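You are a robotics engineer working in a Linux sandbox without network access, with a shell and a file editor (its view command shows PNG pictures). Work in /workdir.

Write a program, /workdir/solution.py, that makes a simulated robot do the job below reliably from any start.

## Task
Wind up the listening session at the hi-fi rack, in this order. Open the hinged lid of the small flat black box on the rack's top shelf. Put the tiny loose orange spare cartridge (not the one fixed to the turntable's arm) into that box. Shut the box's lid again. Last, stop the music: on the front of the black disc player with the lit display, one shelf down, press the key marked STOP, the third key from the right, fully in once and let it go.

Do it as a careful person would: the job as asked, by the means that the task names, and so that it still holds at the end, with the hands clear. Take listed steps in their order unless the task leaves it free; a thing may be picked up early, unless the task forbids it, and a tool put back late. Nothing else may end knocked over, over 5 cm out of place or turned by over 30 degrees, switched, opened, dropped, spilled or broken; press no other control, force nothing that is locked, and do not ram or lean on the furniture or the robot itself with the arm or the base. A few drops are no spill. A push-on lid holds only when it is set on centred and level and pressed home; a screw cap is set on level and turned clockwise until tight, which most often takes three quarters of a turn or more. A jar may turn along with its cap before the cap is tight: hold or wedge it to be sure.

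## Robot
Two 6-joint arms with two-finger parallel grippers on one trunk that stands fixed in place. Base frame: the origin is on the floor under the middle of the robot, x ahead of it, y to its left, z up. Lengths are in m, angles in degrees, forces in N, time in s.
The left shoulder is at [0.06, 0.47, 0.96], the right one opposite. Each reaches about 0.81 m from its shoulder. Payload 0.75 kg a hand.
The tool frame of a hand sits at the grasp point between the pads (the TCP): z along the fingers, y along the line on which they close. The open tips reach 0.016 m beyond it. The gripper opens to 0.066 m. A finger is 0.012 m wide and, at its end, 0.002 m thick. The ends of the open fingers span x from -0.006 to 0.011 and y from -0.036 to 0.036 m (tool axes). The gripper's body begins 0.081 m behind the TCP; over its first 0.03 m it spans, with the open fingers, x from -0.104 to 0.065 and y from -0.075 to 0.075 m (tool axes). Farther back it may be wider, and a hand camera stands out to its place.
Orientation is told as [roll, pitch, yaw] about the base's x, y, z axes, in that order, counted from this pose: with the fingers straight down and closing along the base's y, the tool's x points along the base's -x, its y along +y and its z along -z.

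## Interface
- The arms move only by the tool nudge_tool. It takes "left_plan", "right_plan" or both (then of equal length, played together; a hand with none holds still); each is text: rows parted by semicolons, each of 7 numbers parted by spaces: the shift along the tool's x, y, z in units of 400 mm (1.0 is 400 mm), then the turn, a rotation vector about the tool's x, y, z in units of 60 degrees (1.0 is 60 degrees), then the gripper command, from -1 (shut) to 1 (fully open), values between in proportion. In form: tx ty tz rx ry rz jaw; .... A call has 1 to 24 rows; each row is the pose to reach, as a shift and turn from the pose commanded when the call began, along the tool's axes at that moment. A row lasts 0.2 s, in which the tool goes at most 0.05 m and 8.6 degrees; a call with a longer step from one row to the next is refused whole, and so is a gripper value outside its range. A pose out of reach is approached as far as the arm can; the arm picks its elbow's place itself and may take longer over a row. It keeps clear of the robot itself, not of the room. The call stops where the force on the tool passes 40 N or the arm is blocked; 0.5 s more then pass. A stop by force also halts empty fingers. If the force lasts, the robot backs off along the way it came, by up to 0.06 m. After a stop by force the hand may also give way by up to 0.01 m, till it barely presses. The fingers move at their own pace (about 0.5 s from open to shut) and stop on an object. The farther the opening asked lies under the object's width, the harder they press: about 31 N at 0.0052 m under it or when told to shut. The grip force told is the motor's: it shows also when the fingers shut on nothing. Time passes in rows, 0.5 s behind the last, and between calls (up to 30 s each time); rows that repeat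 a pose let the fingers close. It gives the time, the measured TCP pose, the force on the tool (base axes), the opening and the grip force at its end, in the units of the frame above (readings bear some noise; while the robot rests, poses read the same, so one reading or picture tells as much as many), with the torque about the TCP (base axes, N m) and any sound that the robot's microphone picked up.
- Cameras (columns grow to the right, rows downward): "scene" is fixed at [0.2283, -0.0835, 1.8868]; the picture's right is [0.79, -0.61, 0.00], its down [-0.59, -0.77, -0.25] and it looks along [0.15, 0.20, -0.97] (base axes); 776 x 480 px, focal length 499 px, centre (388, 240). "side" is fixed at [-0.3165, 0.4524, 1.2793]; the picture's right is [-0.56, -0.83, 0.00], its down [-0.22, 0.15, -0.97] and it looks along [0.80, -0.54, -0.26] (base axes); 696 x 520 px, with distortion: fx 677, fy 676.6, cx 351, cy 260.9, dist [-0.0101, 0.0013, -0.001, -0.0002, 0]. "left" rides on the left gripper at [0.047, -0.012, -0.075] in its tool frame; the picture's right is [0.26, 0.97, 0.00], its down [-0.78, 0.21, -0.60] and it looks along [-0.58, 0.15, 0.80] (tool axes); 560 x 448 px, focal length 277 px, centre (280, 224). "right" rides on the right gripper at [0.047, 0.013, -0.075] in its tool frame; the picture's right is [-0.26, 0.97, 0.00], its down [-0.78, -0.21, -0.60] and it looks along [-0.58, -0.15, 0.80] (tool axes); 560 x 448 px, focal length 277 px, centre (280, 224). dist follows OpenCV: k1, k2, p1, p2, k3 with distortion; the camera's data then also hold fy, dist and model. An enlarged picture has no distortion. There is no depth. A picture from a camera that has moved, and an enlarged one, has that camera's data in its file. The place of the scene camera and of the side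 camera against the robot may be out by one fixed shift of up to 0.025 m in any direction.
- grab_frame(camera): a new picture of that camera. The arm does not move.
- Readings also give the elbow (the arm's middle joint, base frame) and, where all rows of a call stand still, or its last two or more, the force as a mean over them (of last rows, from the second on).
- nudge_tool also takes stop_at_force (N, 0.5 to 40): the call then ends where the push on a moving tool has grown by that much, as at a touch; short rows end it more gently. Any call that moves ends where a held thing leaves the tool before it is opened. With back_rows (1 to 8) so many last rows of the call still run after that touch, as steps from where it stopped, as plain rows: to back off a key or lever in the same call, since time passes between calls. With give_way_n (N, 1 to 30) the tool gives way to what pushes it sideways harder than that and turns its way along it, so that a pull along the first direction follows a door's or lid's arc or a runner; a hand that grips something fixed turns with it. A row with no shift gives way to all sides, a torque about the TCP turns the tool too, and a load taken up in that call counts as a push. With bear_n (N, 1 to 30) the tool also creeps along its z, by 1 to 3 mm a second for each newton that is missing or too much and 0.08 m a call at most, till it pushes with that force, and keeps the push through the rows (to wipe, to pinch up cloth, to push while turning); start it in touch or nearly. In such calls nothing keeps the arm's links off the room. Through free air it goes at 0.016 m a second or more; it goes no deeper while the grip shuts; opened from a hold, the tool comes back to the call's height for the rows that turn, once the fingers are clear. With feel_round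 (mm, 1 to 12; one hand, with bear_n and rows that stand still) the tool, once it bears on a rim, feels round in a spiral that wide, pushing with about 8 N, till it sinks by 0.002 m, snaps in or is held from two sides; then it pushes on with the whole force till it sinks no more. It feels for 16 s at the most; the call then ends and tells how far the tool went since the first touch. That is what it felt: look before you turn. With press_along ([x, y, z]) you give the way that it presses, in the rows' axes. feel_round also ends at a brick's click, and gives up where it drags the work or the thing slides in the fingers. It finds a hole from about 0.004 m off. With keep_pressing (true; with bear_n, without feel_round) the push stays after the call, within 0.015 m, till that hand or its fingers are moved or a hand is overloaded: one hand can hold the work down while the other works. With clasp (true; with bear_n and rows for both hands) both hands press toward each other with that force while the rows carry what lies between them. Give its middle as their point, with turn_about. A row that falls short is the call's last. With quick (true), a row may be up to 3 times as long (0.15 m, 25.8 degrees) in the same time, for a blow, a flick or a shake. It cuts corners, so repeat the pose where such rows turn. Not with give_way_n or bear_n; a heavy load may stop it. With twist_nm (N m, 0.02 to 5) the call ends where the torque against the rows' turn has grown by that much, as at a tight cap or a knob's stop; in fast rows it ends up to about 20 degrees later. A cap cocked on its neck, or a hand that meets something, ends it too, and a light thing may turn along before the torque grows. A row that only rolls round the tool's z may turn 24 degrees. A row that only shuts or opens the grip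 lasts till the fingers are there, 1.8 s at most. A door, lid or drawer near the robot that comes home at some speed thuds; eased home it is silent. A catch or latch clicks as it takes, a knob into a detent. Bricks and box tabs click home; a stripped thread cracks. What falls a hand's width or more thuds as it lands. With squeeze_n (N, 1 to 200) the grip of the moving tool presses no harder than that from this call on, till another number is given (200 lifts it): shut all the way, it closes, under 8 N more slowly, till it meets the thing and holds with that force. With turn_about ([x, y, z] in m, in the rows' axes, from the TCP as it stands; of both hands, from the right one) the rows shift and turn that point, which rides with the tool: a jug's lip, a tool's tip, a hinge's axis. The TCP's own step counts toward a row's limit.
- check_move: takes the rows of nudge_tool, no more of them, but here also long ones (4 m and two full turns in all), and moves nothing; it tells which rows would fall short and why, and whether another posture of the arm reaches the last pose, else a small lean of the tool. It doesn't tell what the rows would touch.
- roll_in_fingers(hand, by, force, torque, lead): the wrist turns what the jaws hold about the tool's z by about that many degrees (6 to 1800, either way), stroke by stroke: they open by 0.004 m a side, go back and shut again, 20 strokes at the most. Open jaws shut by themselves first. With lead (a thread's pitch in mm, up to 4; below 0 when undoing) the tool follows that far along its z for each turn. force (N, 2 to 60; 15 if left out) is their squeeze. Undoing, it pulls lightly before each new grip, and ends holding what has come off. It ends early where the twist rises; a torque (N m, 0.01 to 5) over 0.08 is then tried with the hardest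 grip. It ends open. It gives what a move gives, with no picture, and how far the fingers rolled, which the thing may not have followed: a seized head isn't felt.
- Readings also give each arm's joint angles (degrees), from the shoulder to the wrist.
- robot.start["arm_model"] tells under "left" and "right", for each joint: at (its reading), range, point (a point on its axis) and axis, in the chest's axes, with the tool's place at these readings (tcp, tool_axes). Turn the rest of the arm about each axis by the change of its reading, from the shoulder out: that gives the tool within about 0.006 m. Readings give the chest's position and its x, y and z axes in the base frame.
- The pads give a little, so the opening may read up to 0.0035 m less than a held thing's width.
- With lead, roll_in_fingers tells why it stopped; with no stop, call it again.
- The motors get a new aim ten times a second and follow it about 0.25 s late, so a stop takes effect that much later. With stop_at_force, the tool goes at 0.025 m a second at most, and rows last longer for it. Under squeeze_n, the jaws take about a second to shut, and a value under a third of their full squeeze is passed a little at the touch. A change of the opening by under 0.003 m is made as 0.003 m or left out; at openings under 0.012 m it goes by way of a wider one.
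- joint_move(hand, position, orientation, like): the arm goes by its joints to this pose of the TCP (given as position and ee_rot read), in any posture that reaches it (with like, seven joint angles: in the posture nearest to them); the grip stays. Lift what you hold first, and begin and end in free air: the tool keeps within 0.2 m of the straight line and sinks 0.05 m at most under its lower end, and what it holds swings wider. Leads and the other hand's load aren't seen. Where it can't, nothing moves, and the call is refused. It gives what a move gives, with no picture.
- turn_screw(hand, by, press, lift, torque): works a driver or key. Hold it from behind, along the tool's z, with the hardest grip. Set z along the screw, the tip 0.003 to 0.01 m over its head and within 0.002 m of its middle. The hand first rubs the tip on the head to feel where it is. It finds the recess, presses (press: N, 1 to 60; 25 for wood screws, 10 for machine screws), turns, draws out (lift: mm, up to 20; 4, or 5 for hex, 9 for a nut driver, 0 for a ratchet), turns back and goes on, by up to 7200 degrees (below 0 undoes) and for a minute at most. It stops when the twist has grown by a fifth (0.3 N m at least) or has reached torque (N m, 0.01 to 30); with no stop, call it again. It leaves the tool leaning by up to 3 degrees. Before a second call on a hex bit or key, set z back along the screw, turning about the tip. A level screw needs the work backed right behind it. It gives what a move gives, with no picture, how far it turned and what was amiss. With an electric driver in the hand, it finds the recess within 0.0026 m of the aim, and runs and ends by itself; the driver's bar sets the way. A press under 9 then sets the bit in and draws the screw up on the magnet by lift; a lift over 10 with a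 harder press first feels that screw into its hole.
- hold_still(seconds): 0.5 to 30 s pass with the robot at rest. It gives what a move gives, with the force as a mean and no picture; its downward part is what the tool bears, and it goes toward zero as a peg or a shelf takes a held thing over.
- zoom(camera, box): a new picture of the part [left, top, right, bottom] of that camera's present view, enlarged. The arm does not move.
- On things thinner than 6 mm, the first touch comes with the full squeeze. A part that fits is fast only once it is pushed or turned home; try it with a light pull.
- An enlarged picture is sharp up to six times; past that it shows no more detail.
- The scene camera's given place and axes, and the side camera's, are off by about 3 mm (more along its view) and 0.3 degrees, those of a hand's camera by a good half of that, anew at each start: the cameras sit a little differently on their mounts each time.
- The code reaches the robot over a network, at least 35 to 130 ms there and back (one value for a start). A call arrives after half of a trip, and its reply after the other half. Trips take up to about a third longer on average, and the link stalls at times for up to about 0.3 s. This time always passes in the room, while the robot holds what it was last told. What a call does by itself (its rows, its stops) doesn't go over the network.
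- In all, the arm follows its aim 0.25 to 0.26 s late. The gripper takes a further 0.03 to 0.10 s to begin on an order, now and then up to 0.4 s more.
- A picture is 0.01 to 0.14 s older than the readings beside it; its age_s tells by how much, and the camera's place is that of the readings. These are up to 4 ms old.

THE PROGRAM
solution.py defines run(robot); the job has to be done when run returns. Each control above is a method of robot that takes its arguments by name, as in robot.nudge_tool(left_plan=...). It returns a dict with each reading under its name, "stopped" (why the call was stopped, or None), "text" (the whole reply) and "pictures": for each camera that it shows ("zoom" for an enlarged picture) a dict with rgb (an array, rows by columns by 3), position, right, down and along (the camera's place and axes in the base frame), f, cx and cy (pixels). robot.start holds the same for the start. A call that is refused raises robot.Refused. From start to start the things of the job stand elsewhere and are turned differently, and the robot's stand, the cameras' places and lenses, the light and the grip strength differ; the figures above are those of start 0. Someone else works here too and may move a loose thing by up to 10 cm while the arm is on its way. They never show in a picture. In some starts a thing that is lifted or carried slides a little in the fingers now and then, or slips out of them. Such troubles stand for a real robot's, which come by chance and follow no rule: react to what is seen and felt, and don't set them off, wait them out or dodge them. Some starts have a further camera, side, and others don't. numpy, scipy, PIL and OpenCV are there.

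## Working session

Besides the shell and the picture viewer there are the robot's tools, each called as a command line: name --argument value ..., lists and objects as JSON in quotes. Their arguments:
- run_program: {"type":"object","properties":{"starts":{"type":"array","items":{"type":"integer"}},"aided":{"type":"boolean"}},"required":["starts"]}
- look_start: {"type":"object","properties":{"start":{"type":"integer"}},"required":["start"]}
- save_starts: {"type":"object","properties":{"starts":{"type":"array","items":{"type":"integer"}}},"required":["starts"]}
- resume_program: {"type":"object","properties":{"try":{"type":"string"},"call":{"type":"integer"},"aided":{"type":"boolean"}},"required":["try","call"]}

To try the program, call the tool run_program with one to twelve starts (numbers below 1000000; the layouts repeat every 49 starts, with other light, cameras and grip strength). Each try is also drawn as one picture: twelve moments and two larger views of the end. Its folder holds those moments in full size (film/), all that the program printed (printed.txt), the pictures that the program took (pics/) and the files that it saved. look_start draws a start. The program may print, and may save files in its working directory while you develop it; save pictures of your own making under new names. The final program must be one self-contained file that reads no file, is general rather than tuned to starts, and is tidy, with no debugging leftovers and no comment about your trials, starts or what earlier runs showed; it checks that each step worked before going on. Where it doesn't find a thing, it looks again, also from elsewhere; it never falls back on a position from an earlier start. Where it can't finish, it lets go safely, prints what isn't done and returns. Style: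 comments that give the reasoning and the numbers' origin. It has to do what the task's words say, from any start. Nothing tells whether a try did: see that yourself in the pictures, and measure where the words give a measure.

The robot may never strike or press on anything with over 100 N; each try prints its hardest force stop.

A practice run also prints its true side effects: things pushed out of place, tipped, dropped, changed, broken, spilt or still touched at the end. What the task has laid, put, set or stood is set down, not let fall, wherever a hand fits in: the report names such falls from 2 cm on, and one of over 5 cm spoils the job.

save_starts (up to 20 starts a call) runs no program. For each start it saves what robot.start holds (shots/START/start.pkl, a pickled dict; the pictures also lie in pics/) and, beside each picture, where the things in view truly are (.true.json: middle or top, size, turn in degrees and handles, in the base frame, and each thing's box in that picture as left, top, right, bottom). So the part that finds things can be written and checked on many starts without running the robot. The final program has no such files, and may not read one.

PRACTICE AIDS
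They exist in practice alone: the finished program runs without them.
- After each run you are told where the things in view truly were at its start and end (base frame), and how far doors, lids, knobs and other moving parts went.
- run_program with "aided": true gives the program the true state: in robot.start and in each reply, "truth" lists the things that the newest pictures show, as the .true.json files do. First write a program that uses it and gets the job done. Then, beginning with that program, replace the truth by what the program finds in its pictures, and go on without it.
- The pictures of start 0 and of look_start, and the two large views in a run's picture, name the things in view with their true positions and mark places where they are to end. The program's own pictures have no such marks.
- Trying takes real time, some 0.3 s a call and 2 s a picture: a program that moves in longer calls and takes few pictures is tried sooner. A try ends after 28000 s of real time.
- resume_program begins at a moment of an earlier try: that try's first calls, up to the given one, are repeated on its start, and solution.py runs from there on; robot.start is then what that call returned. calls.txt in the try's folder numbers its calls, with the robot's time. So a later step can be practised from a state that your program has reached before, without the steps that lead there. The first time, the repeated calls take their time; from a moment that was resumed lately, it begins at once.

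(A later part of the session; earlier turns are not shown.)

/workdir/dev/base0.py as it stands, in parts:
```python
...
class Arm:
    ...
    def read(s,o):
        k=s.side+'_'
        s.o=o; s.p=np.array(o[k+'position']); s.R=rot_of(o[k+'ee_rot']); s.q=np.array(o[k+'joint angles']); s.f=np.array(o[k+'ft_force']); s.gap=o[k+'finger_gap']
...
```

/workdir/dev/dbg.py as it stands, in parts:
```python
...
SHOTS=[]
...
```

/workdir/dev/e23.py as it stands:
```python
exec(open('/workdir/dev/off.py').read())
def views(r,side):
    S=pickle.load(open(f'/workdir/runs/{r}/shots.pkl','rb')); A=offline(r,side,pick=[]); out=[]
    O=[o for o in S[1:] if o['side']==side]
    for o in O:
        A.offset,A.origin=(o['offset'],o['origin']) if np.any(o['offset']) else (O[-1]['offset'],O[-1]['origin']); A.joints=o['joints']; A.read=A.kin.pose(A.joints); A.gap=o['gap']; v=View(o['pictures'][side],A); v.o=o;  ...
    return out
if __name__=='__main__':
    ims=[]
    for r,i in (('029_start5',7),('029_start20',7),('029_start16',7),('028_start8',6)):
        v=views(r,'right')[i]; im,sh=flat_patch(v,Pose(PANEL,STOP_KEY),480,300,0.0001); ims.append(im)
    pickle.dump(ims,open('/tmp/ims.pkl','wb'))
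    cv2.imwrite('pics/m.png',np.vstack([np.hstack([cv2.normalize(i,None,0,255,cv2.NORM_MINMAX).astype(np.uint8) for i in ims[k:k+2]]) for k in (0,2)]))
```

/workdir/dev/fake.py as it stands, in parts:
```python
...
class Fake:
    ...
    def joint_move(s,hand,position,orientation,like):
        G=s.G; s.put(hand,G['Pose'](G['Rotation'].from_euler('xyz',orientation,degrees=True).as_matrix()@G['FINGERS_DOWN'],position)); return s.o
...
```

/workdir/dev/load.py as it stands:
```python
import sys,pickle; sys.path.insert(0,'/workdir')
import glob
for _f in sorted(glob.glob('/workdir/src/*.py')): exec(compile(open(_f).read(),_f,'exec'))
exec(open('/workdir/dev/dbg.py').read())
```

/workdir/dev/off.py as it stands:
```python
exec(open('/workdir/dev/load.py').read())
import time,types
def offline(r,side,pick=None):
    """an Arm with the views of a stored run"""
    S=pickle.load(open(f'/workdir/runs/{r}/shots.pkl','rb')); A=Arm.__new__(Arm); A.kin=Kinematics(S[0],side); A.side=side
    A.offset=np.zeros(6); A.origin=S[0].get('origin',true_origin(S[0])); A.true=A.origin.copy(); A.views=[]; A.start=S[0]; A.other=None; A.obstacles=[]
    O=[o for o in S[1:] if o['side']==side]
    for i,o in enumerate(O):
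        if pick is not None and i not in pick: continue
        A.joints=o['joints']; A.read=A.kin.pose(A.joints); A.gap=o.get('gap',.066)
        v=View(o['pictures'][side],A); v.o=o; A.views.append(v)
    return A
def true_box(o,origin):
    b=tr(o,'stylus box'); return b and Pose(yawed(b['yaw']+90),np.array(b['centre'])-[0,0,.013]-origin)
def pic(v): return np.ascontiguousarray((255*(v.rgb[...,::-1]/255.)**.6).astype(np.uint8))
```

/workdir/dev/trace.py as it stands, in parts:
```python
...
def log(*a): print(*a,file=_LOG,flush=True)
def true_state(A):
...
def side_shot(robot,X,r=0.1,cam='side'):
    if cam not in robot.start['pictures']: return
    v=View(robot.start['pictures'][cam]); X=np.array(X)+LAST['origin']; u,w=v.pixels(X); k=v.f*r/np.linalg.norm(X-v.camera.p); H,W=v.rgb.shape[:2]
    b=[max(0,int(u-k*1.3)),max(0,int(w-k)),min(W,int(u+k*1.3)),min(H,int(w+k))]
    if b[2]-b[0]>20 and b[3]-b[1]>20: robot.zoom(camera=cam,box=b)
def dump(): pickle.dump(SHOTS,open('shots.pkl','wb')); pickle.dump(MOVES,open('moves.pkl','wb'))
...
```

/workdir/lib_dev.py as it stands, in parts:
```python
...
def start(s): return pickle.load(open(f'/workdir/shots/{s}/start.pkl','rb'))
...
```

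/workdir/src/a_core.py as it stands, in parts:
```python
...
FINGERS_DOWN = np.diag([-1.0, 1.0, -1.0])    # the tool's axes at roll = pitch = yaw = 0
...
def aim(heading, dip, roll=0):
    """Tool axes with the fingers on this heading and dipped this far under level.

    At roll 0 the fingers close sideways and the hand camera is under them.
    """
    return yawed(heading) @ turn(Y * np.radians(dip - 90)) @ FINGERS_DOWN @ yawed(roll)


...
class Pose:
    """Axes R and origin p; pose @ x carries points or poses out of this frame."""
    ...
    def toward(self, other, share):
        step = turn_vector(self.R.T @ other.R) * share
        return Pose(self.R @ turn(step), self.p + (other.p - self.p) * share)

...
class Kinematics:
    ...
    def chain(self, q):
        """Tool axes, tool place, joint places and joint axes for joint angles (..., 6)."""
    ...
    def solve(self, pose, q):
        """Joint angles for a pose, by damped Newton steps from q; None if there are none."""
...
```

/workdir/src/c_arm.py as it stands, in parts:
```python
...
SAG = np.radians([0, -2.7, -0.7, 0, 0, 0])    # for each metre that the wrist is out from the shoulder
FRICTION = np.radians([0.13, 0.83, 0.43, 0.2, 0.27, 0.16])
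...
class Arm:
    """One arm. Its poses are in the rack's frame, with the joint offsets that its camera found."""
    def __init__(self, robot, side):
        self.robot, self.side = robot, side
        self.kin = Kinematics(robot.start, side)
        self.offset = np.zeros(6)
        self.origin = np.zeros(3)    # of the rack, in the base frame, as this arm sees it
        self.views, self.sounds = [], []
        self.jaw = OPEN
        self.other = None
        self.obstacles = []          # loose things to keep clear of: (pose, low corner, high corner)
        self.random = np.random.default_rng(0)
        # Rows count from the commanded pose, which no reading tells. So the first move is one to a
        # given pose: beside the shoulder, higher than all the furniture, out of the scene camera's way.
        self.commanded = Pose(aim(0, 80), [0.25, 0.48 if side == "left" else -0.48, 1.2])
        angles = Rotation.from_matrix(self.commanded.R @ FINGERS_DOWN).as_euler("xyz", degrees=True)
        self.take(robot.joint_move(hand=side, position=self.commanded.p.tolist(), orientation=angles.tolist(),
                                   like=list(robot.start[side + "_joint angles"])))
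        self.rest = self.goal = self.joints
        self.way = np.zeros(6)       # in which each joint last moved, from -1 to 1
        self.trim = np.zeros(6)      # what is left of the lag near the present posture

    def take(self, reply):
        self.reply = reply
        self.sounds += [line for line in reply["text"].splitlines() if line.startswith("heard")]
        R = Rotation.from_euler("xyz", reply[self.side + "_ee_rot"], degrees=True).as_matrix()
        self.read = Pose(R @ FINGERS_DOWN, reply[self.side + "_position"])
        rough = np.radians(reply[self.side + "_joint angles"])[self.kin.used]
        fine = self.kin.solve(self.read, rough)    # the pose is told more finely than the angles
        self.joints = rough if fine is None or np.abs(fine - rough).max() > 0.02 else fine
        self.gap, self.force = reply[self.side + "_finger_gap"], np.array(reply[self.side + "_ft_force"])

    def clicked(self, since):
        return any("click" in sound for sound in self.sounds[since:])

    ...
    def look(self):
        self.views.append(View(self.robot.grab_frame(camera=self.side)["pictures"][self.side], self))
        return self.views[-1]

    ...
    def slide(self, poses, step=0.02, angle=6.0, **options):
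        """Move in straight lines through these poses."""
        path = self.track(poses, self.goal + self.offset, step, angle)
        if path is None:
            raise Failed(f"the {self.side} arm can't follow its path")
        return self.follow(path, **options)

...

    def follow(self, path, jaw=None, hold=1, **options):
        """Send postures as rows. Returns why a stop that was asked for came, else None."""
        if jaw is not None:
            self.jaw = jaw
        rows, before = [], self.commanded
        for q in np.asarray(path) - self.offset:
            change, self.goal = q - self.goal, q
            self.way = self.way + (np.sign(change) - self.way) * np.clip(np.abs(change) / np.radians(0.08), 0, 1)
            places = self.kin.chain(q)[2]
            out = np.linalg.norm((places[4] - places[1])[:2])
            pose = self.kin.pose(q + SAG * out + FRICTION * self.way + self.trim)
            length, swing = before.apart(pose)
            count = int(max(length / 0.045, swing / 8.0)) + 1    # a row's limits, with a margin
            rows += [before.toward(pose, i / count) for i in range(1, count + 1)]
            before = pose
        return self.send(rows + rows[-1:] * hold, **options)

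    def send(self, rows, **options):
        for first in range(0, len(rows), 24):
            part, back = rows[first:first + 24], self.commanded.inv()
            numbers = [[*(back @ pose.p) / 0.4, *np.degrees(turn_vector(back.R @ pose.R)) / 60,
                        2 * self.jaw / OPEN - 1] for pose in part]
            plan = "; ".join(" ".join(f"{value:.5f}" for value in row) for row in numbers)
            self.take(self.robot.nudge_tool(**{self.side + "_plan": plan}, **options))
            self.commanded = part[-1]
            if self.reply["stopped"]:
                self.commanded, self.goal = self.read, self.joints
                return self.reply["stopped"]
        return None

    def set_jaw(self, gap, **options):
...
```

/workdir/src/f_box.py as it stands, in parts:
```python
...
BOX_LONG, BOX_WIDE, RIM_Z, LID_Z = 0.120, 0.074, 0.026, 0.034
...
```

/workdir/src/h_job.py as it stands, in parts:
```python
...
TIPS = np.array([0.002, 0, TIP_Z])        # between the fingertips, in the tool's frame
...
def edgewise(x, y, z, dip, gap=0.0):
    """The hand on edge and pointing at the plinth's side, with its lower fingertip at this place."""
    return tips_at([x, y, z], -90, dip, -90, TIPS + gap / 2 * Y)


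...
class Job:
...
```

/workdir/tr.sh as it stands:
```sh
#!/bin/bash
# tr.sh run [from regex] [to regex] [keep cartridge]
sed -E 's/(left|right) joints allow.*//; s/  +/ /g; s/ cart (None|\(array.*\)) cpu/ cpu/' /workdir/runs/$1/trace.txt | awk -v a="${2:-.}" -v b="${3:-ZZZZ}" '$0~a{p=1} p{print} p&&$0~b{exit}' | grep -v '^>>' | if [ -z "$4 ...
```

```bash
cd /workdir && ./tr.sh 032_start7 '>> raise_lid' '<< raise_lid' | head -20; ./tr.sh 032_start7 '>> lower_lid' | head -90; cat dev/e26.py; cat dev/mont.py
```

```text
raise_lid:990 l n4 t139 tip 52 114 27 h-90 d35 g30 f -1 5 -8 | box 56 62 13 y-90 t0 lid 18.1 
raise_lid:991 l n3 t140 tip 50 111 32 h-90 d35 g44 f -1 1 -10 | box 56 63 13 y-90 t0 lid 25.4 
raise_lid:993 l n11 t143 tip 69 111 52 h-87 d36 g44 f 3 -1 0 | box 74 64 13 y-90 t0 lid 32.2 STOP stopped in row 11 (left hand): the force on the tool passed its limit stops so far: 1, the hardest at 
raise_lid:994 l n21 t148 tip 55 14 72 h-88 d35 g18 f -13 16 0 | box 72 67 13 y-90 t0 lid 90.2 stops so far: 1, the hardest at 40 N
raise_lid:996 l n7 t150 tip 48 104 108 h-90 d29 g19 f 14 -4 -2 | box 72 67 13 y-90 t0 lid 90.2 stops so far: 1, the hardest at 40 N
<< raise_lid box [52. 68. 0.] -90 lid 90 cpu 0.2
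lower_lid:1055 l n16 t191 tip 69 21 181 h-88 d57 g31 f -17 9 -8 | box 73 67 13 y-90 t0 lid 90.0 stops so far: 1, the hardest at 40 N
lower_lid:1056 l n4 t192 tip 70 10 169 h-88 d57 g31 f 3 -1 7 | box 73 67 13 y-90 t0 lid 90.0 stops so far: 1, the hardest at 40 N
lower_lid:1058 l n28 t199 tip 81 94 104 h-87 d24 g33 f -6 16 28 | box 77 65 15 y-90 t3 lid 44.5 stops so far: 1, the hardest at 40 N
lower_lid:1059 l n9 t202 tip 79 139 129 h-88 d24 g31 f 0 -2 -8 | box 77 64 13 y-90 t0 lid 40.5 stops so far: 1, the hardest at 40 N
<< lower_lid box [73. 67. -0.] -90 lid 28 cpu 0.2
press_lid:1065 l n19 t206 tip 74 90 120 h-74 d64 g19 f -14 8 -3 | box 77 64 13 y-90 t0 lid 40.5 stops so far: 1, the hardest at 40 N
press_lid:1068 l n14 t209 tip 74 88 45 h-74 d63 g19 f 0 0 4 | box 80 64 13 y-92 t0 lid 4.8 stops so far: 1, the hardest at 40 N
press_lid:1068 l n2 t210 tip 75 88 41 h-74 d63 g19 f 3 -1 7 | box 80 64 13 y-92 t0 lid 2.6 stops so far: 1, the hardest at 40 N
press_lid:1068 l n2 t211 tip 75 87 40 h-73 d63 g19 f 5 -1 10 | box 81 63 13 y-92 t0 lid 2.1 stops so far: 1, the hardest at 40 N
press_lid:1068 l n2 t212 tip 76 86 40 h-73 d63 g19 f 4 0 14 | box 82 63 13 y-92 t0 lid 2.0 stops so far: 1, the hardest at 40 N
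press_lid:1068 l n2 t213 tip 77 85 39 h-72 d62 g19 f 4 -1 18 | box 83 62 13 y-92 t0 lid 1.7 stops so far: 1, the hardest at 40 N
press_lid:1068 l n2 t214 tip 77 85 37 h-72 d62 g19 f 2 1 17 | box 83 62 13 y-92 t0 lid 0.2 heard: click stops so far: 1, the hardest at 40 N
press_lid:1073 l n4 t216 tip 75 85 73 h-71 d61 g19 f 0 0 -8 | box 81 62 13 y-91 t0 lid -0.0 stops so far: 1, the hardest at 40 N
<< press_lid box [73. 67. -0.] -90 lid 0 cpu 0.3
tour:853 l n26 t222 tip -31 81 166 h-20 d61 g66 f 9 -10 2 | box 81 62 13 y-91 t0 lid -0.0 stops so far: 1, the hardest at 40 N
<< look_into_box box [81. 64. 0.] -91 lid 0 cpu 0.7
hover_ove:875 l n29 t230 tip 80 72 73 h-89 d64 g58 f -15 7 -3 | box 81 62 13 y-91 t0 lid -0.0 stops so far: 1, the hardest at 40 N
<< hover_over_box box [83. 65. 0.] -91 lid 0 cpu 0.4
stroke:913 l n6 t232 tip 83 57 42 h-88 d64 g58 f -1 1 3 | box 81 62 13 y-91 t0 lid -0.0 stops so far: 1, the hardest at 40 N
stroke:918 l n29 t239 tip 5 69 34 h-39 d63 g58 f 11 -10 0 | box 74 66 13 y-86 t0 lid -0.0 stops so far: 1, the hardest at 40 N
stroke:921 l n3 t240 tip 4 68 65 h-39 d63 g58 f 0 0 -10 | box 74 66 13 y-86 t0 lid -0.0 stops so far: 1, the hardest at 40 N
hover_ove:875 l n30 t247 tip -2 82 70 h-82 d64 g58 f -12 6 -3 | box 74 66 13 y-86 t0 lid -0.0 stops so far: 1, the hardest at 40 N
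hover_ove:875 l n5 t249 tip 68 81 72 h-82 d63 g58 f -15 7 -3 | box 74 66 13 y-86 t0 lid -0.0 stops so far: 1, the hardest at 40 N
<< hover_over_box box [74. 73. 0.] -86 lid 0 cpu 0.9
stroke:913 l n6 t252 tip 74 65 43 h-81 d64 g58 f 2 0 6 | box 74 66 13 y-86 t0 lid -0.0 stops so far: 1, the hardest at 40 N
stroke:918 l n27 t258 tip 4 71 34 h-32 d64 g58 f 11 -10 -3 | box 74 66 13 y-86 t0 lid -0.0 stops so far: 1, the hardest at 40 N
stroke:921 l n3 t259 tip 2 69 65 h-32 d63 g58 f 1 0 -9 | box 74 66 13 y-86 t0 lid -0.0 stops so far: 1, the hardest at 40 N
hover_ove:875 l n26 t266 tip -4 84 66 h-80 d64 g58 f 2 0 6 | box 74 66 13 y-86 t0 lid -0.0 stops so far: 1, the hardest at 40 N
tour:853 l n23 t272 tip -44 102 186 h-25 d67 g66 f 2 0 -6 | box 74 66 13 y-86 t0 lid -0.0 stops so far: 1, the hardest at 40 N
tour:853 l n10 t275 tip 36 131 189 h-39 d66 g66 f -11 7 -7 | box 74 66 13 y-86 t0 lid -0.0 stops so far: 1, the hardest at 40 N
<< seek_box box [71. 72. 0.] -86 lid 0 cpu 1.8
hover_ove:875 l n15 t280 tip 67 80 72 h-80 d63 g58 f 1 -1 6 | box 74 66 13 y-86 t0 lid -0.0 stops so far: 1, the hardest at 40 N
<< hover_over_box box [73. 76. 0.] -86 lid 0 cpu 2.9
stroke:913 l n6 t282 tip 73 68 42 h-79 d63 g58 f 3 -1 7 | box 74 66 13 y-86 t0 lid -0.0 stops so far: 1, the hardest at 40 N
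stroke:918 l n27 t288 tip 3 71 34 h-30 d63 g58 f 10 -10 -1 | box 74 66 13 y-86 t0 lid -0.0 stops so far: 1, the hardest at 40 N
stroke:921 l n3 t290 tip 1 69 64 h-31 d63 g58 f 0 0 -7 | box 74 66 13 y-86 t0 lid -0.0 stops so far: 1, the hardest at 40 N
hover_ove:875 l n28 t296 tip -3 81 70 h-80 d64 g58 f -9 7 -3 | box 74 66 13 y-86 t0 lid -0.0 stops so far: 1, the hardest at 40 N
tour:853 l n22 t302 tip -44 102 187 h-26 d66 g66 f 2 -2 -4 | box 74 66 13 y-86 t0 lid -0.0 stops so far: 1, the hardest at 40 N
tour:853 l n10 t305 tip 37 131 189 h-40 d66 g66 f -11 6 -8 | box 74 66 13 y-86 t0 lid -0.0 stops so far: 1, the hardest at 40 N
<< seek_box box [69. 74. 0.] -86 lid 0 cpu 1.2
hover_ove:875 l n15 t309 tip 67 82 72 h-79 d63 g58 f 1 -2 7 | box 74 66 13 y-86 t0 lid -0.0 stops so far: 1, the hardest at 40 N
<< hover_over_box box [72. 79. 0.] -86 lid 0 cpu 2.1
stroke:913 l n6 t311 tip 73 73 42 h-79 d63 g58 f 2 0 5 | box 74 66 13 y-86 t0 lid -0.0 stops so far: 1, the hardest at 40 N
stroke:918 l n26 t318 tip 4 71 34 h-30 d63 g58 f 11 -10 -2 | box 74 66 13 y-86 t0 lid -0.0 stops so far: 1, the hardest at 40 N
stroke:921 l n3 t319 tip 2 71 66 h-31 d62 g58 f 0 0 -8 | box 74 66 13 y-86 t0 lid -0.0 stops so far: 1, the hardest at 40 N
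hover_ove:875 l n22 t324 tip -4 83 71 h-80 d64 g58 f 1 -1 5 | box 74 66 13 y-86 t0 lid -0.0 stops so far: 1, the hardest at 40 N
hover_ove:875 l n4 t326 tip 57 90 70 h-80 d64 g58 f -14 7 -3 | box 74 66 13 y-86 t0 lid -0.0 stops so far: 1, the hardest at 40 N
<< hover_over_box box [70. 83. 0.] -86 lid 0 cpu 0.9
stroke:913 l n7 t328 tip 69 76 40 h-79 d63 g58 f -1 1 2 | box 74 66 13 y-86 t0 lid -0.0 stops so far: 1, the hardest at 40 N
stroke:918 l n27 t335 tip 4 71 34 h-29 d64 g58 f 11 -11 -1 | box 74 66 13 y-86 t0 lid -0.0 stops so far: 1, the hardest at 40 N
stroke:921 l n3 t336 tip 1 71 65 h-30 d63 g58 f 3 -3 -6 | box 74 66 13 y-86 t0 lid -0.0 stops so far: 1, the hardest at 40 N
hover_ove:875 l n24 t342 tip -3 83 71 h-80 d63 g58 f 0 -1 4 | box 74 66 13 y-86 t0 lid -0.0 stops so far: 1, the hardest at 40 N
hover_ove:875 l n4 t343 tip 55 92 72 h-80 d63 g58 f -15 6 -3 | box 74 66 13 y-86 t0 lid -0.0 stops so far: 1, the hardest at 40 N
<< hover_over_box box [68. 85. 0.] -86 lid 0 cpu 0.9
stroke:913 l n7 t346 tip 69 77 43 h-79 d64 g58 f 2 0 6 | box 74 66 13 y-86 t0 lid -0.0 stops so far: 1, the hardest at 40 N
stroke:918 l n27 t352 tip 4 70 33 h-29 d64 g58 f 11 -10 -1 | box 74 66 13 y-86 t0 lid -0.0 stops so far: 1, the hardest at 40 N
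stroke:921 l n3 t354 tip 2 70 64 h-30 d63 g58 f 1 0 -8 | box 74 66 13 y-86 t0 lid -0.0 stops so far: 1, the hardest at 40 N
hover_ove:875 l n28 t360 tip -2 84 68 h-80 d64 g58 f 2 0 5 | box 74 66 13 y-86 t0 lid -0.0 stops so far: 1, the hardest at 40 N
tour:853 l n22 t366 tip -44 102 186 h-25 d66 g66 f 1 0 -8 | box 74 66 13 y-86 t0 lid -0.0 stops so far: 1, the hardest at 40 N
tour:853 l n10 t370 tip 37 131 189 h-39 d66 g66 f -12 7 -9 | box 74 66 13 y-86 t0 lid -0.0 stops so far: 1, the hardest at 40 N
<< seek_box box [65. 79. 0.] -86 lid 0 cpu 2.6
hover_ove:875 l n15 t375 tip 63 87 71 h-79 d64 g58 f 2 -1 6 | box 74 66 13 y-86 t0 lid -0.0 stops so far: 1, the hardest at 40 N
tour:853 l n23 t381 tip -43 102 185 h-25 d66 g66 f 9 -9 5 | box 74 66 13 y-86 t0 lid -0.0 stops so far: 1, the hardest at 40 N
tour:853 l n10 t384 tip 36 131 188 h-39 d66 g66 f -11 7 -7 | box 74 66 13 y-86 t0 lid -0.0 stops so far: 1, the hardest at 40 N
<< seek_box box [65. 79. 0.] -86 lid 0 cpu 1.4
hover_ove:875 l n15 t388 tip 62 87 72 h-79 d63 g58 f 1 0 6 | box 74 66 13 y-86 t0 lid -0.0 stops so far: 1, the hardest at 40 N
tour:853 l n23 t394 tip -44 101 186 h-26 d67 g66 f 10 -10 6 | box 74 66 13 y-86 t0 lid -0.0 stops so far: 1, the hardest at 40 N
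tour:853 l n10 t397 tip 37 131 188 h-39 d66 g66 f -12 6 -9 | box 74 66 13 y-86 t0 lid -0.0 stops so far: 1, the hardest at 40 N
<< seek_box box [65. 78. 0.] -86 lid 0 cpu 1.8
hover_ove:875 l n15 t402 tip 62 87 72 h-80 d64 g58 f 0 -1 6 | box 74 66 13 y-86 t0 lid -0.0 stops so far: 1, the hardest at 40 N
tour:853 l n23 t407 tip -43 101 186 h-26 d67 g66 f 9 -10 5 | box 74 66 13 y-86 t0 lid -0.0 stops so far: 1, the hardest at 40 N
<< seek_box box [55. 73. 0.] -86 lid 0 cpu 1.0
hover_ove:875 l n23 t414 tip 54 81 73 h-79 d63 g58 f -8 5 0 | box 74 66 13 y-86 t0 lid -0.0 stops so far: 1, the hardest at 40 N
tour:853 l n23 t419 tip -44 102 186 h-25 d67 g66 f 9 -9 5 | box 74 66 13 y-86 t0 lid -0.0 stops so far: 1, the hardest at 40 N
tour:853 l n10 t423 tip 36 131 188 h-39 d66 g66 f -11 7 -8 | box 74 66 13 y-86 t0 lid -0.0 stops so far: 1, the hardest at 40 N
<< seek_box box [64. 78. 0.] -87 lid 0 cpu 1.6
__name__='x'; exec(open('/workdir/dev/e23.py').read())
_fp=fit_print; F=[]
def fit_print(v,*a):
    v.warp=None; r=_fp(v,*a); F.append((r[0],v.warp)); return r
for r in sys.argv[1:]:
    for i,v in enumerate(views(r,'left')):
        l=tr(v.o,'stylus box lid'); T=true_box(v.o,pickle.load(open(f'runs/{r}/shots.pkl','rb'))[0]['origin']) if l and tr(v.o,'stylus box') else None
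        if i<7 or not T or v.o['who'].startswith('pick'): continue
        F.clear(); b=find_box(v,T.p,0.07); sc,w=max(F,key=lambda f:f[0]); s='%s %d %s lid %.0f: label %.2f %s'%(r,i,v.o['who'][:5],l['now'],sc,w and np.round(w,2))
        if b: s+=' err %s'%((b.p-T.p)[:2]*1000).round()
        if l['now']>1 and abs(wrap(T.yaw+90))<12:
            b=find_open_box(v,Pose(yawed(-90),[0.05,0.068,0]),0.11); s+=' | rim %.2f'%v.fit
            if b: a=lid_angle(v,b); s+=' err %s lid %d %.2f'%(((b.p-T.p)[:2]*1000).round(),a,v.lid.max())
        print(s)
import sys,cv2,glob,numpy as np
# usage: mont.py cols width files...
n=int(sys.argv[1]); w=int(sys.argv[2]); fs=sys.argv[3:]
ims=[]
for f in fs:
    i=cv2.imread(f); h=int(w*0.76); k=min(w/i.shape[1],h/i.shape[0])
    i=cv2.resize(i,None,fx=k,fy=k,interpolation=cv2.INTER_AREA if k<1 else cv2.INTER_CUBIC)
    if 'film' not in f and 'dbg' not in f: i=(255*(i/255.)**0.65).astype(np.uint8)
    c=np.zeros((h,w,3),np.uint8); c[:i.shape[0],:i.shape[1]]=i[:h,:w]
    cv2.putText(c,f.split('/')[-1][:-4],(3,14),0,.5,(0,255,0)); ims.append(c)
while len(ims)%n: ims.append(ims[0]*0)
cv2.imwrite('/workdir/pics/m.png',np.vstack([np.hstack(ims[i:i+n]) for i in range(0,len(ims),n)]))
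```

```bash
cd /workdir && ./tr.sh 032_start7 '>> open_lid' '<< raise_lid' | cut -c1-150 | head -60; grep -n "force on the tool\|stopped" runs/032_start7/calls.txt | cut -c1-150| head; cat dev/e23.py
```

```text
tour:853 l n15 t70 tip -39 100 179 h-25 d68 g66 f 2 -1 6 | box 33 65 13 y-13 t0 lid -0.0 
<< seek_box box [35. 66. 0.] -13 lid 0 cpu 0.8
hover_ove:875 l n8 t73 tip 27 74 61 h-40 d65 g58 f 1 -2 6 | box 33 65 13 y-13 t0 lid -0.0 
tour:853 l n8 t76 tip -40 100 179 h-25 d68 g66 f 2 -2 -7 | box 33 65 13 y-13 t0 lid -0.0 
<< seek_box box [35. 65. 0.] -13 lid 0 cpu 0.7
hover_ove:875 l n8 t79 tip 26 72 60 h-40 d64 g58 f 0 -1 6 | box 33 65 13 y-13 t0 lid -0.0 
<< hover_over_box box [34. 66. 0.] -13 lid 0 cpu 2.0
stroke:913 l n6 t82 tip 41 61 40 h-40 d63 g57 f 0 -1 16 | box 36 63 13 y-13 t0 lid -0.0 
stroke:918 l n23 t87 tip 3 68 37 h-90 d63 g57 f 13 -8 6 | box 1 85 13 y-41 t0 lid -0.0 
stroke:921 l n3 t88 tip 2 69 60 h-91 d64 g58 f 0 0 -8 | box -2 86 13 y-42 t0 lid -0.0 
hover_ove:875 l n19 t92 tip -8 82 57 h-48 d65 g58 f 3 -3 2 | box -2 86 13 y-42 t0 lid -0.0 
<< hover_over_box box [-3. 89. 0.] -42 lid 0 cpu 0.4
stroke:913 l n6 t94 tip 2 84 37 h-47 d64 g57 f 0 0 13 | box -1 85 13 y-42 t0 lid -0.0 
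stroke:918 l n25 t101 tip 46 64 37 h-99 d64 g58 f -15 6 6 | box 46 75 13 y-77 t0 lid -0.0 
stroke:921 l n3 t102 tip 47 65 58 h-99 d64 g58 f 0 0 -8 | box 47 75 13 y-77 t0 lid -0.0 
hover_ove:875 l n20 t106 tip 46 85 62 h-61 d65 g58 f 2 0 4 | box 47 75 13 y-77 t0 lid -0.0 
<< hover_over_box box [48. 79. 0.] -77 lid 0 cpu 0.4
stroke:913 l n6 t108 tip 51 72 36 h-61 d64 g57 f 5 -3 13 | box 48 74 13 y-77 t0 lid -0.0 
stroke:918 l n16 t112 tip 54 56 37 h-78 d63 g58 f -14 7 7 | box 51 61 13 y-91 t0 lid -0.0 
stroke:921 l n3 t113 tip 54 57 58 h-79 d64 g58 f 0 0 -8 | box 51 62 13 y-92 t0 lid -0.0 
hover_ove:875 l n10 t116 tip 49 76 61 h-65 d65 g58 f 2 0 6 | box 51 62 13 y-92 t0 lid -0.0 
<< hover_over_box box [52. 65. 0.] -91 lid 0 cpu 0.4
crack_lid:952 l n25 t123 tip 53 160 16 h-90 d-3 g0 f -9 -1 7 | box 51 62 13 y-92 t0 lid -0.0 
crack_lid:953 l n4 t124 tip 53 138 15 h-89 d-3 g0 f -4 1 4 | box 51 62 13 y-92 t0 lid -0.0 
crack_lid:957 l n7 t126 tip 56 120 16 h-89 d-3 g0 f -16 20 7 | box 56 60 14 y-90 t1 lid -0.0 
crack_lid:957 l n2 t127 tip 56 120 16 h-88 d-3 g0 f 6 19 -7 | box 57 60 14 y-90 t1 lid -0.0 
crack_lid:957 l n2 t128 tip 56 120 16 h-88 d-4 g0 f 5 25 -8 | box 57 60 14 y-90 t1 lid -0.0 
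crack_lid:965 l n4 t129 tip 58 120 22 h-87 d-3 g17 f 10 20 -11 | box 58 59 15 y-90 t2 lid 3.0 
crack_lid:966 l n6 t131 tip 50 138 24 h-90 d-4 g17 f -6 -1 -2 | box 55 60 13 y-90 t0 lid 3.0 
<< crack_lid 0.11966732756864983 box [52. 65. 0.] -91 lid 0 cpu 0.3
get_under:975 l n4 t132 tip 51 133 17 h-90 d-2 g0 f -9 2 5 | box 55 60 13 y-90 t0 lid 3.0 
get_under:976 l n7 t134 tip 56 120 17 h-89 d-2 g0 f -13 19 7 | box 58 60 13 y-90 t1 lid 2.6 
get_under:977 l n4 t136 tip 57 120 21 h-88 d0 g16 f 11 13 -13 | box 59 60 18 y-90 t1 lid 2.5 
get_under:978 l n8 t138 tip 55 119 23 h-89 d25 g16 f -2 10 -7 | box 57 60 14 y-90 t1 lid 7.0 
<< get_under_lid True box [52. 65. 0.] -91 lid 0 cpu 0.1
raise_lid:990 l n4 t139 tip 52 114 27 h-90 d35 g30 f -1 5 -8 | box 56 62 13 y-90 t0 lid 18.1 
raise_lid:991 l n3 t140 tip 50 111 32 h-90 d35 g44 f -1 1 -10 | box 56 63 13 y-90 t0 lid 25.4 
raise_lid:993 l n11 t143 tip 69 111 52 h-87 d36 g44 f 3 -1 0 | box 74 64 13 y-90 t0 lid 32.2 STOP stopped in row 11 (left hand): the force on the tool
raise_lid:994 l n21 t148 tip 55 14 72 h-88 d35 g18 f -13 16 0 | box 72 67 13 y-90 t0 lid 90.2 stops so far: 1, the hardest at 40 N
raise_lid:996 l n7 t150 tip 48 104 108 h-90 d29 g19 f 14 -4 -2 | box 72 67 13 y-90 t0 lid 90.2 stops so far: 1, the hardest at 40 N
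<< raise_lid box [52. 68. 0.] -90 lid 90 cpu 0.2
exec(open('/workdir/dev/off.py').read())
def views(r,side):
    S=pickle.load(open(f'/workdir/runs/{r}/shots.pkl','rb')); A=offline(r,side,pick=[]); out=[]
    O=[o for o in S[1:] if o['side']==side]
    for o in O:
        A.offset,A.origin=(o['offset'],o['origin']) if np.any(o['offset']) else (O[-1]['offset'],O[-1]['origin']); A.joints=o['joints']; A.read=A.kin.pose(A.joints); A.gap=o['gap']; v=View(o['pictures'][side],A); v.o=o; out.append(v)
    return out
if __name__=='__main__':
    ims=[]
    for r,i in (('029_start5',7),('029_start20',7),('029_start16',7),('028_start8',6)):
        v=views(r,'right')[i]; im,sh=flat_patch(v,Pose(PANEL,STOP_KEY),480,300,0.0001); ims.append(im)
    pickle.dump(ims,open('/tmp/ims.pkl','wb'))
    cv2.imwrite('pics/m.png',np.vstack([np.hstack([cv2.normalize(i,None,0,255,cv2.NORM_MINMAX).astype(np.uint8) for i in ims[k:k+2]]) for k in (0,2)]))
```

```bash
cd /workdir && for f in runs/03[0-2]_*/trace.txt runs/02[5-9]_*/trace.txt; do python3 - $f <<'E'
import sys,re
L=open(sys.argv[1]).read().split('\n')
for i,l in enumerate(L):
    if l.startswith('<< crack_lid'): wall=float(l.split()[2])*1000
    if l.startswith('<< get_under'):
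        ks=[k for k in L[max(0,i-3):i] if re.search(r' d2\d ',k)]
        if ks:
            m=re.search(r'tip (\d+) (\d+) (\d+).* f (.*?) \|.* t(\d+) lid ([-\d.]+)',ks[-1]); print(sys.argv[1][5:17],l.split()[2],'off %.1f'%(int(m.group(2))+3.6-wall),m.groups()[2:])
E
done; python3 dev/e26.py 032_start6 | tail -12
```

```text
030_start0/t True off 2.9 ('28', '0 5 -7', '1', '9.0')
030_start3/t True off 2.4 ('27', '14 9 -6', '1', '8.6')
031_start1/t False off 8.2 ('18', '0 10 -9', '1', '0.0')
031_start1/t True off 2.1 ('32', '0 7 -6', '3', '10.3')
031_start2/t True off 1.1 ('32', '2 8 -7', '3', '11.0')
031_start6/t True off 2.8 ('26', '23 8 -6', '0', '8.5')
031_start9/t True off 2.8 ('21', '0 10 -7', '0', '6.1')
032_start1/t True off 3.5 ('24', '2 6 -7', '0', '6.2')
032_start10/ True off 1.5 ('27', '-2 5 -8', '0', '8.0')
032_start13/ True off 2.5 ('23', '-2 8 -8', '0', '6.4')
032_start2/t True off 2.1 ('23', '0 7 -8', '0', '7.3')
032_start6/t False off 3.7 ('26', '23 9 -6', '2', '7.7')
032_start7/t True off 2.9 ('23', '-2 10 -7', '1', '7.0')
032_start6 18 tour: lid 10: label 0.77 [1.08 0.94] err [ 9. -6.] | rim 0.42 err [-68.   8.] lid 0 0.27
032_start6 19 hover lid 10: label 0.00 [1.1  0.95] | rim 0.32 err [8. 5.] lid 0 0.11
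032_start6 20 tour: lid 10: label 0.78 [1.09 0.94] err [ 9. -6.] | rim 0.46 err [-64.  -5.] lid 53 0.37
032_start6 21 hover lid 10: label 0.00 [1.09 0.95] | rim 0.31 err [-64.  -5.] lid 0 0.04
032_start6 22 tour: lid 10: label 0.00 [1.11 0.93] | rim 0.41 err [ 7. -2.] lid 69 0.40
032_start6 23 tour: lid 10: label 0.94 [1.06 0.92] err [ 5. -9.] | rim 0.34 err [12. -2.] lid 48 0.60
032_start6 24 hover lid 10: label 0.00 [1.1  0.95] | rim 0.33 err [-64.  -7.] lid 0 0.05
032_start6 25 tour: lid 10: label 0.00 [1.1  0.93] | rim 0.42 err [ 6. -2.] lid 68 0.45
032_start6 26 tour: lid 10: label 0.80 [1.06 0.93] err [ 5. -9.] | rim 0.37 err [11. -5.] lid 46 0.50
032_start6 27 hover lid 10: label 0.00 [1.09 0.94] | rim 0.33 err [-62.   0.] lid 0 0.06
032_start6 28 tour: lid 10: label 0.00 [1.1  0.94] | rim 0.42 err [-68.   7.] lid 0 0.21
032_start6 29 tour: lid 10: label 0.94 [1.06 0.92] err [ 5. -9.] | rim 0.38 err [13. -7.] lid 46 0.56Traceback (most recent call last):
  File "<stdin>", line 4, in <module>
ValueError: could not convert string to float: 'False'
Traceback (most recent call last):
  File "<stdin>", line 4, in <module>
ValueError: could not convert string to float: 'False'
```

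```bash
cd /workdir && awk '{print substr($0,1,110)}' runs/032_start7/calls.txt | sed -n 85,105p; cat dev/p6.py | head -40; cat mk.sh; cat dev/dbg.py
```

```text
85 172.6 s nudge_tool
86 177.5 s nudge_tool
87 179.5 s nudge_tool
88 180.9 s nudge_tool
89 182.9 s nudge_tool
90 185.5 s nudge_tool
91 185.6 s grab_frame
92 191.0 s nudge_tool
93 192.3 s nudge_tool
94 197.8 s nudge_tool
95 199.1 s nudge_tool
96 201.5 s nudge_tool
97 205.9 s nudge_tool
98 209.3 s nudge_tool
99 210.3 s nudge_tool
100 211.3 s nudge_tool
101 212.2 s nudge_tool
102 213.2 s nudge_tool
103 214.2 s nudge_tool
104 215.5 s nudge_tool
105 220.9 s nudge_tool

_run=run
def _seek(J,so):
    for y,z in ((0,-0.008),(0.02,-0.012),(-0.02,-0.012),(0,0)):
        J.right.slide([so.shifted([0,y,z])],step=0.008); v=J.right.look(); k=find_stop_key(v); log('KEY',y,z,k,v.fit)
    return STOP_KEY
Job.seek_key=_seek
def _wrap(name):
    f=getattr(Job,name)
    def g(J,*a,**k):
        log('>>',name); r=f(J,*a,**k); log('<<',name,r if not isinstance(r,list) else len(r),J.right.views[-1].__dict__.get('fit')); return r
    setattr(Job,name,g)
for _n in 'seek_key thread plan_to_key'.split(): _wrap(_n)
_ts=true_state
def true_state(A):
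    k=tr(A.reply,'disc player stop key'); return 'key %s'%(k and {a:b for a,b in k.items() if a in('now','presses','pressed','state','on')})
def run(robot):
    begin(robot)
    try:
        J=Job(robot); J.left.origin=J.right.origin=J.seek_rack(); J.survey(J.right,0.04); J.right.park(); J.press_stop(); print(J.right.sounds)
    finally: dump()
#!/bin/bash
cd /workdir; cat src/*.py dev/dbg.py dev/trace.py "$@" > solution.py

import pickle
np.set_printoptions(precision=4,suppress=True,linewidth=160)
SHOTS=[]
def tr(o,name):
    for t in o.get('truth',[]):
        if t['name']==name: return t
def state(o):
    b=tr(o,'stylus box'); l=tr(o,'stylus box lid')
    return 'box %s yaw %s tilt %s lid %s'%(b and b['centre'],b and b['yaw'],b and b['tilt'],l and l['now'])
def true_origin(o):
    for n,r in (('brass weight',(0.515,0.136)),('disc player stop key',(0.498,-0.158)),('black turntable start key',(0.515,-0.211))):
        if tr(o,n): return np.r_[np.array(tr(o,n)['centre'][:2])-r+[0.478,0.194],SHELF_Z]
def dump(): pickle.dump(SHOTS,open('shots.pkl','wb'))
```

View /workdir/runs/032_start7/film.png

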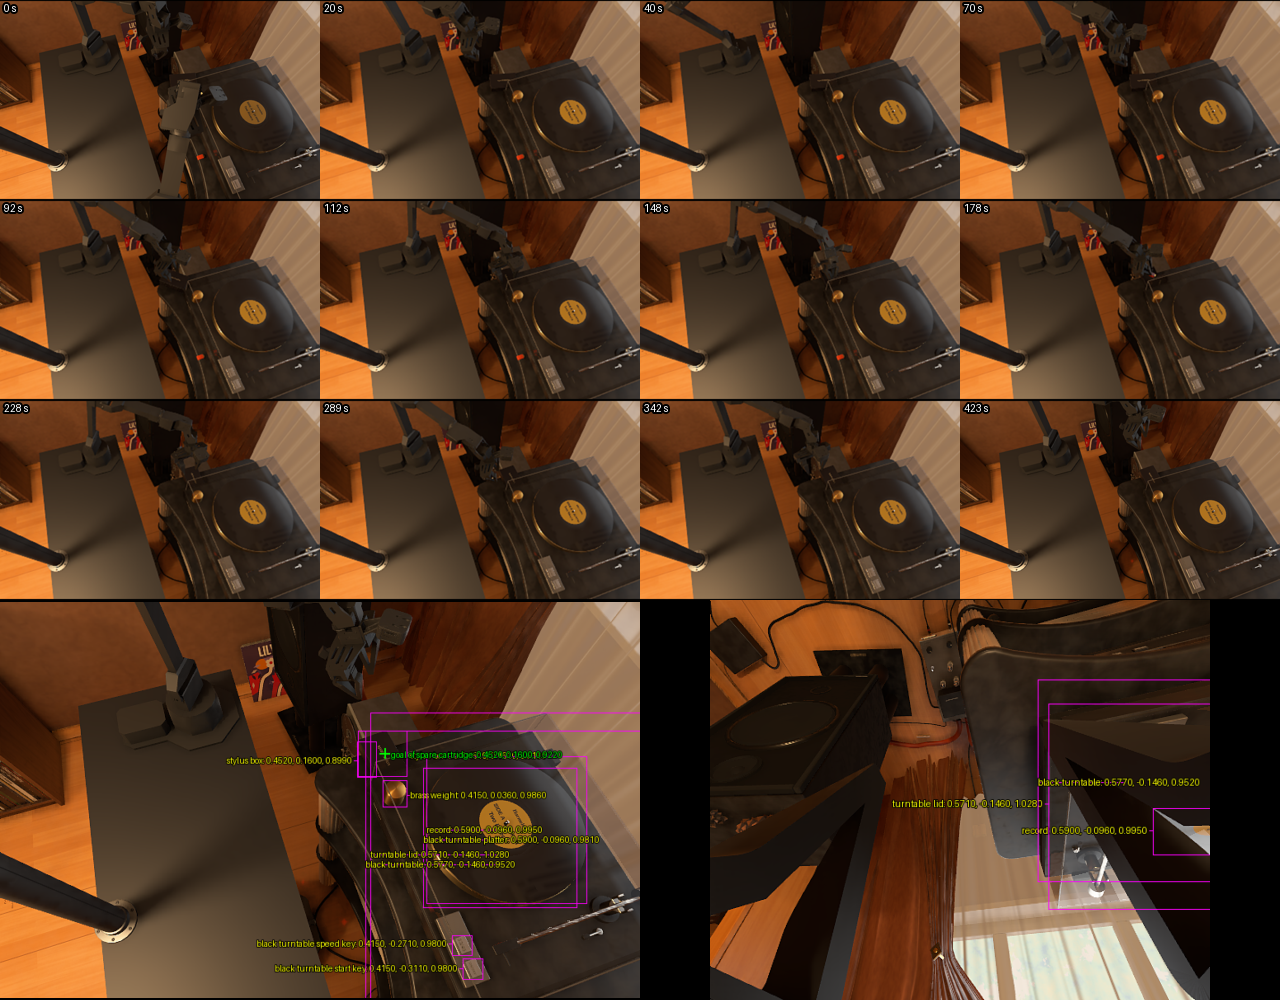

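```bash
cd /workdir && awk '$2>128 && $2<152' runs/032_start7/calls.txt; ls dev; grep -l "resum\|__init__" dev/*.py; cat dev/off.py
```

```text
66 129.3 s nudge_tool
67 131.1 s nudge_tool
68 132.4 s nudge_tool
69 134.4 s nudge_tool
70 135.8 s nudge_tool
71 137.9 s nudge_tool
72 139.3 s nudge_tool
73 140.5 s nudge_tool
74 143.2 s nudge_tool
75 148.0 s nudge_tool
76 150.0 s nudge_tool
aid.py
an1.py
an10.py
an11.py
an12.py
an13.py
an14.py
an15.py
an16.py
an2.py
an3.py
an4.py
an5.py
an6.py
an7.py
an8.py
an9.py
base0.py
dbg.py
e1.py
e10.py
e11.py
e12.py
e13.py
e14.py
e15.py
e16.py
e17.py
e18.py
e19.py
e2.py
e20.py
e21.py
e22.py
e23.py
e24.py
e25.py
e26.py
e27.py
e3.py
e4.py
e5.py
e6.py
e7.py
e8.py
e9.py
fake.py
full.py
label.txt
label_hi.npy
load.py
mont.py
off.py
p1.py
p2.py
p3.py
p4.py
p5.py
p6.py
rect.py
trace.py
vis0.py
dev/base0.py
dev/fake.py
dev/vis0.py
exec(open('/workdir/dev/load.py').read())
import time,types
def offline(r,side,pick=None):
    """an Arm with the views of a stored run"""
    S=pickle.load(open(f'/workdir/runs/{r}/shots.pkl','rb')); A=Arm.__new__(Arm); A.kin=Kinematics(S[0],side); A.side=side
    A.offset=np.zeros(6); A.origin=S[0].get('origin',true_origin(S[0])); A.true=A.origin.copy(); A.views=[]; A.start=S[0]; A.other=None; A.obstacles=[]
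    O=[o for o in S[1:] if o['side']==side]
    for i,o in enumerate(O):
        if pick is not None and i not in pick: continue
        A.joints=o['joints']; A.read=A.kin.pose(A.joints); A.gap=o.get('gap',.066)
        v=View(o['pictures'][side],A); v.o=o; A.views.append(v)
    return A
def true_box(o,origin):
    b=tr(o,'stylus box'); return b and Pose(yawed(b['yaw']+90),np.array(b['centre'])-[0,0,.013]-origin)
def pic(v): return np.ascontiguousarray((255*(v.rgb[...,::-1]/255.)**.6).astype(np.uint8))
```

```bash
cd /workdir && python3 - <<'E'
p='src/c_arm.py'; s=open(p).read()
old=s[s.index("        # Rows count from the commanded pose"):s.index("    def take(self")]
new='''        self.way = np.zeros(6)       # in which each joint last moved, from -1 to 1
        self.trim = np.zeros(6)      # what is left of the lag near the present posture
        self.take(robot.start)
        # Beside the shoulder, higher than all the furniture, out of the scene camera's way.
        self.command(Pose(aim(0, 80), [0.25, 0.48 if side == "left" else -0.48, 1.2]))
        self.rest = self.goal

    def command(self, pose):
        """Rows count from the commanded pose, which no reading tells. This move sets it outright."""
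        angles = Rotation.from_matrix(pose.R @ FINGERS_DOWN).as_euler("xyz", degrees=True)
        self.take(self.robot.joint_move(hand=self.side, position=pose.p.tolist(), orientation=angles.tolist(),
                                        like=list(self.reply[self.side + "_joint angles"])))
        self.commanded, self.goal = pose, self.joints

'''
s=s.replace(old,new)
s=s.replace('''            places = self.kin.chain(q)[2]
            out = np.linalg.norm((places[4] - places[1])[:2])
            pose = self.kin.pose(q + SAG * out + FRICTION * self.way + self.trim)
''','''            pose = self.kin.pose(q + self.sag(q) + FRICTION * self.way + self.trim)
''')
s=s.replace('''    def follow(self, path''','''    def sag(self, q):
        places = self.kin.chain(q)[2]
        return SAG * np.linalg.norm((places[4] - places[1])[:2])

    def follow(self, path''')
s=s.replace('''            self.commanded = part[-1]
            if self.reply["stopped"]:
                self.commanded, self.goal = self.read, self.joints
                return self.reply["stopped"]
        return None
''','''            self.commanded, stopped = part[-1], self.reply["stopped"]
            if stopped:    # the robot has backed off, to a commanded pose that can be a centimetre from the read one
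                self.command(self.kin.pose(self.joints + self.sag(self.joints)))
                return stopped
        return None
''')
s=s.replace('''for line in reply["text"].splitlines()''','''for line in reply.get("text", "").splitlines()''')
open(p,'w').write(s)
E
python3 - <<'E'
import pickle
S=pickle.load(open('/workdir/runs/032_start7/shots.pkl','rb')); print([k for k in S[0]]); print(S[0].get('text','NOTEXT')[:200])
E
cat > dev/resume.py <<'E'

def resumed(robot,run,shot=-1):
    """A Job that goes on from a resumed moment, with the calibration of that run."""
    S=pickle.load(open(f'/workdir/runs/{run}/shots.pkl','rb')); SHOTS.append(S[0]); LAST['origin']=S[0]['origin']
    now=dict(robot.start); robot.start['arm_model']=S[0]['arm_model']
    for k in('chest position','chest axes'): robot.start[k]=S[0][k]
    cmd=Arm.command; Arm.command=lambda A,p: (setattr(A,'goal',A.kin.solve(p,np.radians([0,-10,80,0,90,0]))))
    J=Job(robot); Arm.command=cmd
    for A in (J.left,J.right):
        O=[o for o in S[1:] if o['side']==A.side and np.any(o['offset'])]
        if O: A.offset,A.origin=O[shot]['offset'],O[shot]['origin']
        A.jaw=A.gap
        A.command(A.kin.pose(A.joints+A.sag(A.joints))); log('resync',A.side,np.degrees(A.joints).round(1),true_state(A))
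    return J
E
cat > dev/p7.py <<'E'

def run(robot):
    try:
        J=resumed(robot,'032_start7',7); A=J.left; x=0.052; gap=0.045; A.jaw=gap
        log(A.origin-LAST['origin'])
        A.slide([edgewise(x, BOX_LONG + 0.002, 0.017, 35, gap)], step=0.004, jaw=gap)
        P=[edgewise(x, BOX_LONG + 0.007, z, 35, gap) for z in (0.019, RIM_Z + 0.005)]
        a,b,c=P[-1],edgewise(x,0.080,0.078,33,-gap),edgewise(x,0.055,0.090,33,-gap)
        for p in P+[a.toward(b,t) for t in(.25,.5,.75,1)]+[b.toward(c,t) for t in(.33,.66,1)]:
            r=A.slide([p],step=0.008); log('  want',(p@TIPS*1000).round(),'lower',(A.pose@(TIPS+gap/2*Y)*1000).round(),'upper',(A.pose@(TIPS-gap/2*Y)*1000).round())
            if r or np.linalg.norm(A.force)>25: side_shot(robot,[0.05,0.09,0.04],0.08); A.look(); break
    finally: dump()
E
./mk.sh dev/resume.py dev/p7.py
```

```text
['stopped', 'text', 'clock', 'left_position', 'left_ee_rot', 'left_ft_force', 'left_ft_torque', 'left_finger_gap', 'left_grip_force', 'left_joint angles', 'left_elbow', 'right_position', 'right_ee_rot', 'right_ft_force', 'right_ft_torque', 'right_finger_gap', 'right_grip_force', 'right_joint angles', 'right_elbow', 'chest position', 'chest axes', 'truth', 'pictures', 'arm_model', 'origin']
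clock: 0.0
left_position: [0.296, 0.1951, 1.1373]
left_ee_rot: [0.5, 0.4, -0.1]
left_ft_force: [0.4, -0.1, -0.4]
left_ft_torque: [0.03, 0.04, 0.06]
left_finger_gap: 0.0661
left_grip_force: 0.1
left_jo
```

resume_program --try "032_start7" --call 73 --aided true

```text
start 7: the program ran to its end; ended at 153 s after 12 calls; force stops 0; side effects: stylus box was pushed out of place; stylus box lid is still touched; picture: runs/033_start7/film.png
truly, at the start (base frame, m): stylus box lid middle [0.41, 0.159, 0.916], turned to -0.0 degrees (shut 0.0, open 105.0); spare cartridge middle [0.357, -0.18, 0.893], turned -90.0 degrees; stylus box middle [0.411, 0.159, 0.899], turned -103.0 degrees; disc player stop key middle [0.398, -0.258, 0.701], slid to -0.0 (shut 0.0, open 0.002); brass weight middle [0.415, 0.036, 0.986], turned -90.0 degrees; black turntable speed key middle [0.415, -0.271, 0.98], slid to -0.0 (shut 0.0, open 0.002); black turntable start key middle [0.415, -0.311, 0.98], slid to -0.0 (shut 0.0, open 0.002); turntable lid middle [0.571, -0.146, 1.028], turned to -0.0 degrees (shut 0.0, open 75.0); record middle [0.59, -0.096, 0.995], turned -90.0 degrees; black turntable platter middle [0.59, -0.096, 0.981], turned to -0.0 degrees (shut 0.0, open 360.0); black turntable middle [0.577, -0.146, 0.952], turned -90.0 degrees; fir cone middle [0.44, -0.065, 0.791], turned -86.0 degrees; fir cone middle [0.45, -0.24, 0.789], turned -88.0 degrees; black turntable cue lever middle [0.632, -0.326, 0.985], turned to -0.0 degrees (shut 0.0, open 50.0)
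truly, at the end (base frame, m): stylus box lid middle [0.435, 0.133, 0.964], turned to 53.8 degrees (shut 0.0, open 105.0); spare cartridge middle [0.357, -0.18, 0.893], turned -90.0 degrees; stylus box middle [0.435, 0.159, 0.899], turned -180.0 degrees; disc player stop key middle [0.398, -0.258, 0.701], slid to -0.0 (shut 0.0, open 0.002); brass weight middle [0.415, 0.036, 0.986], turned -90.0 degrees; fir cone middle [0.44, -0.065, 0.791], turned -86.0 degrees; black turntable platter middle [0.59, -0.096, 0.981], turned to 0.0 degrees (shut 0.0, open 360.0); record middle [0.59, -0.096, 0.995], turned -90.0 degrees; disc tray middle [0.491, -0.025, 0.726], slid to 0.0 (shut 0.0, open 0.15); disc player power key middle [0.398, 0.035, 0.675], slid to -0.0 (shut 0.0, open 0.002); black turntable start key middle [0.415, -0.311, 0.98], slid to -0.0 (shut 0.0, open 0.002); black turntable speed key middle [0.415, -0.271, 0.98], slid to -0.0 (shut 0.0, open 0.002); black turntable middle [0.577, -0.146, 0.952], turned -90.0 degrees; turntable lid middle [0.571, -0.146, 1.028], turned to -0.0 degrees (shut 0.0, open 75.0); disc player open key middle [0.398, -0.13, 0.701], slid to -0.0 (shut 0.0, open 0.002); disc player play key middle [0.398, -0.18, 0.701], slid to -0.0 (shut 0.0, open 0.002)
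truly, parts that move: stylus box lid turns from 0 (shut) to 105 (open) degrees: -0 at the start, -0 to 53.8 on the way, 53.8 at the end; disc player stop key slides from 0 (shut) to 2 (open) mm: -0 at the start, -0 to -0 on the way, -0 at the end; black turntable speed key slides from 0 (shut) to 2 (open) mm: -0 at the start, -0 to -0 on the way, -0 at the end; black turntable start key slides from 0 (shut) to 2 (open) mm: -0 at the start, -0 to -0 on the way, -0 at the end; turntable lid turns from 0 (shut) to 75 (open) degrees: -0 at the start, -0 to -0 on the way, -0 at the end; black turntable platter turns from 0 (shut) to 360 (open) degrees: -0 at the start, -0 to -0 on the way, 0 at the end; black turntable cue lever turns from 0 (shut) to 50 (open) degrees: -0 at the start, -0 to -0 on the way, -0 at the end; disc tray slides from 0 (shut) to 150 (open) mm: 0 at the start, 0 to 0 on the way, 0 at the end
```

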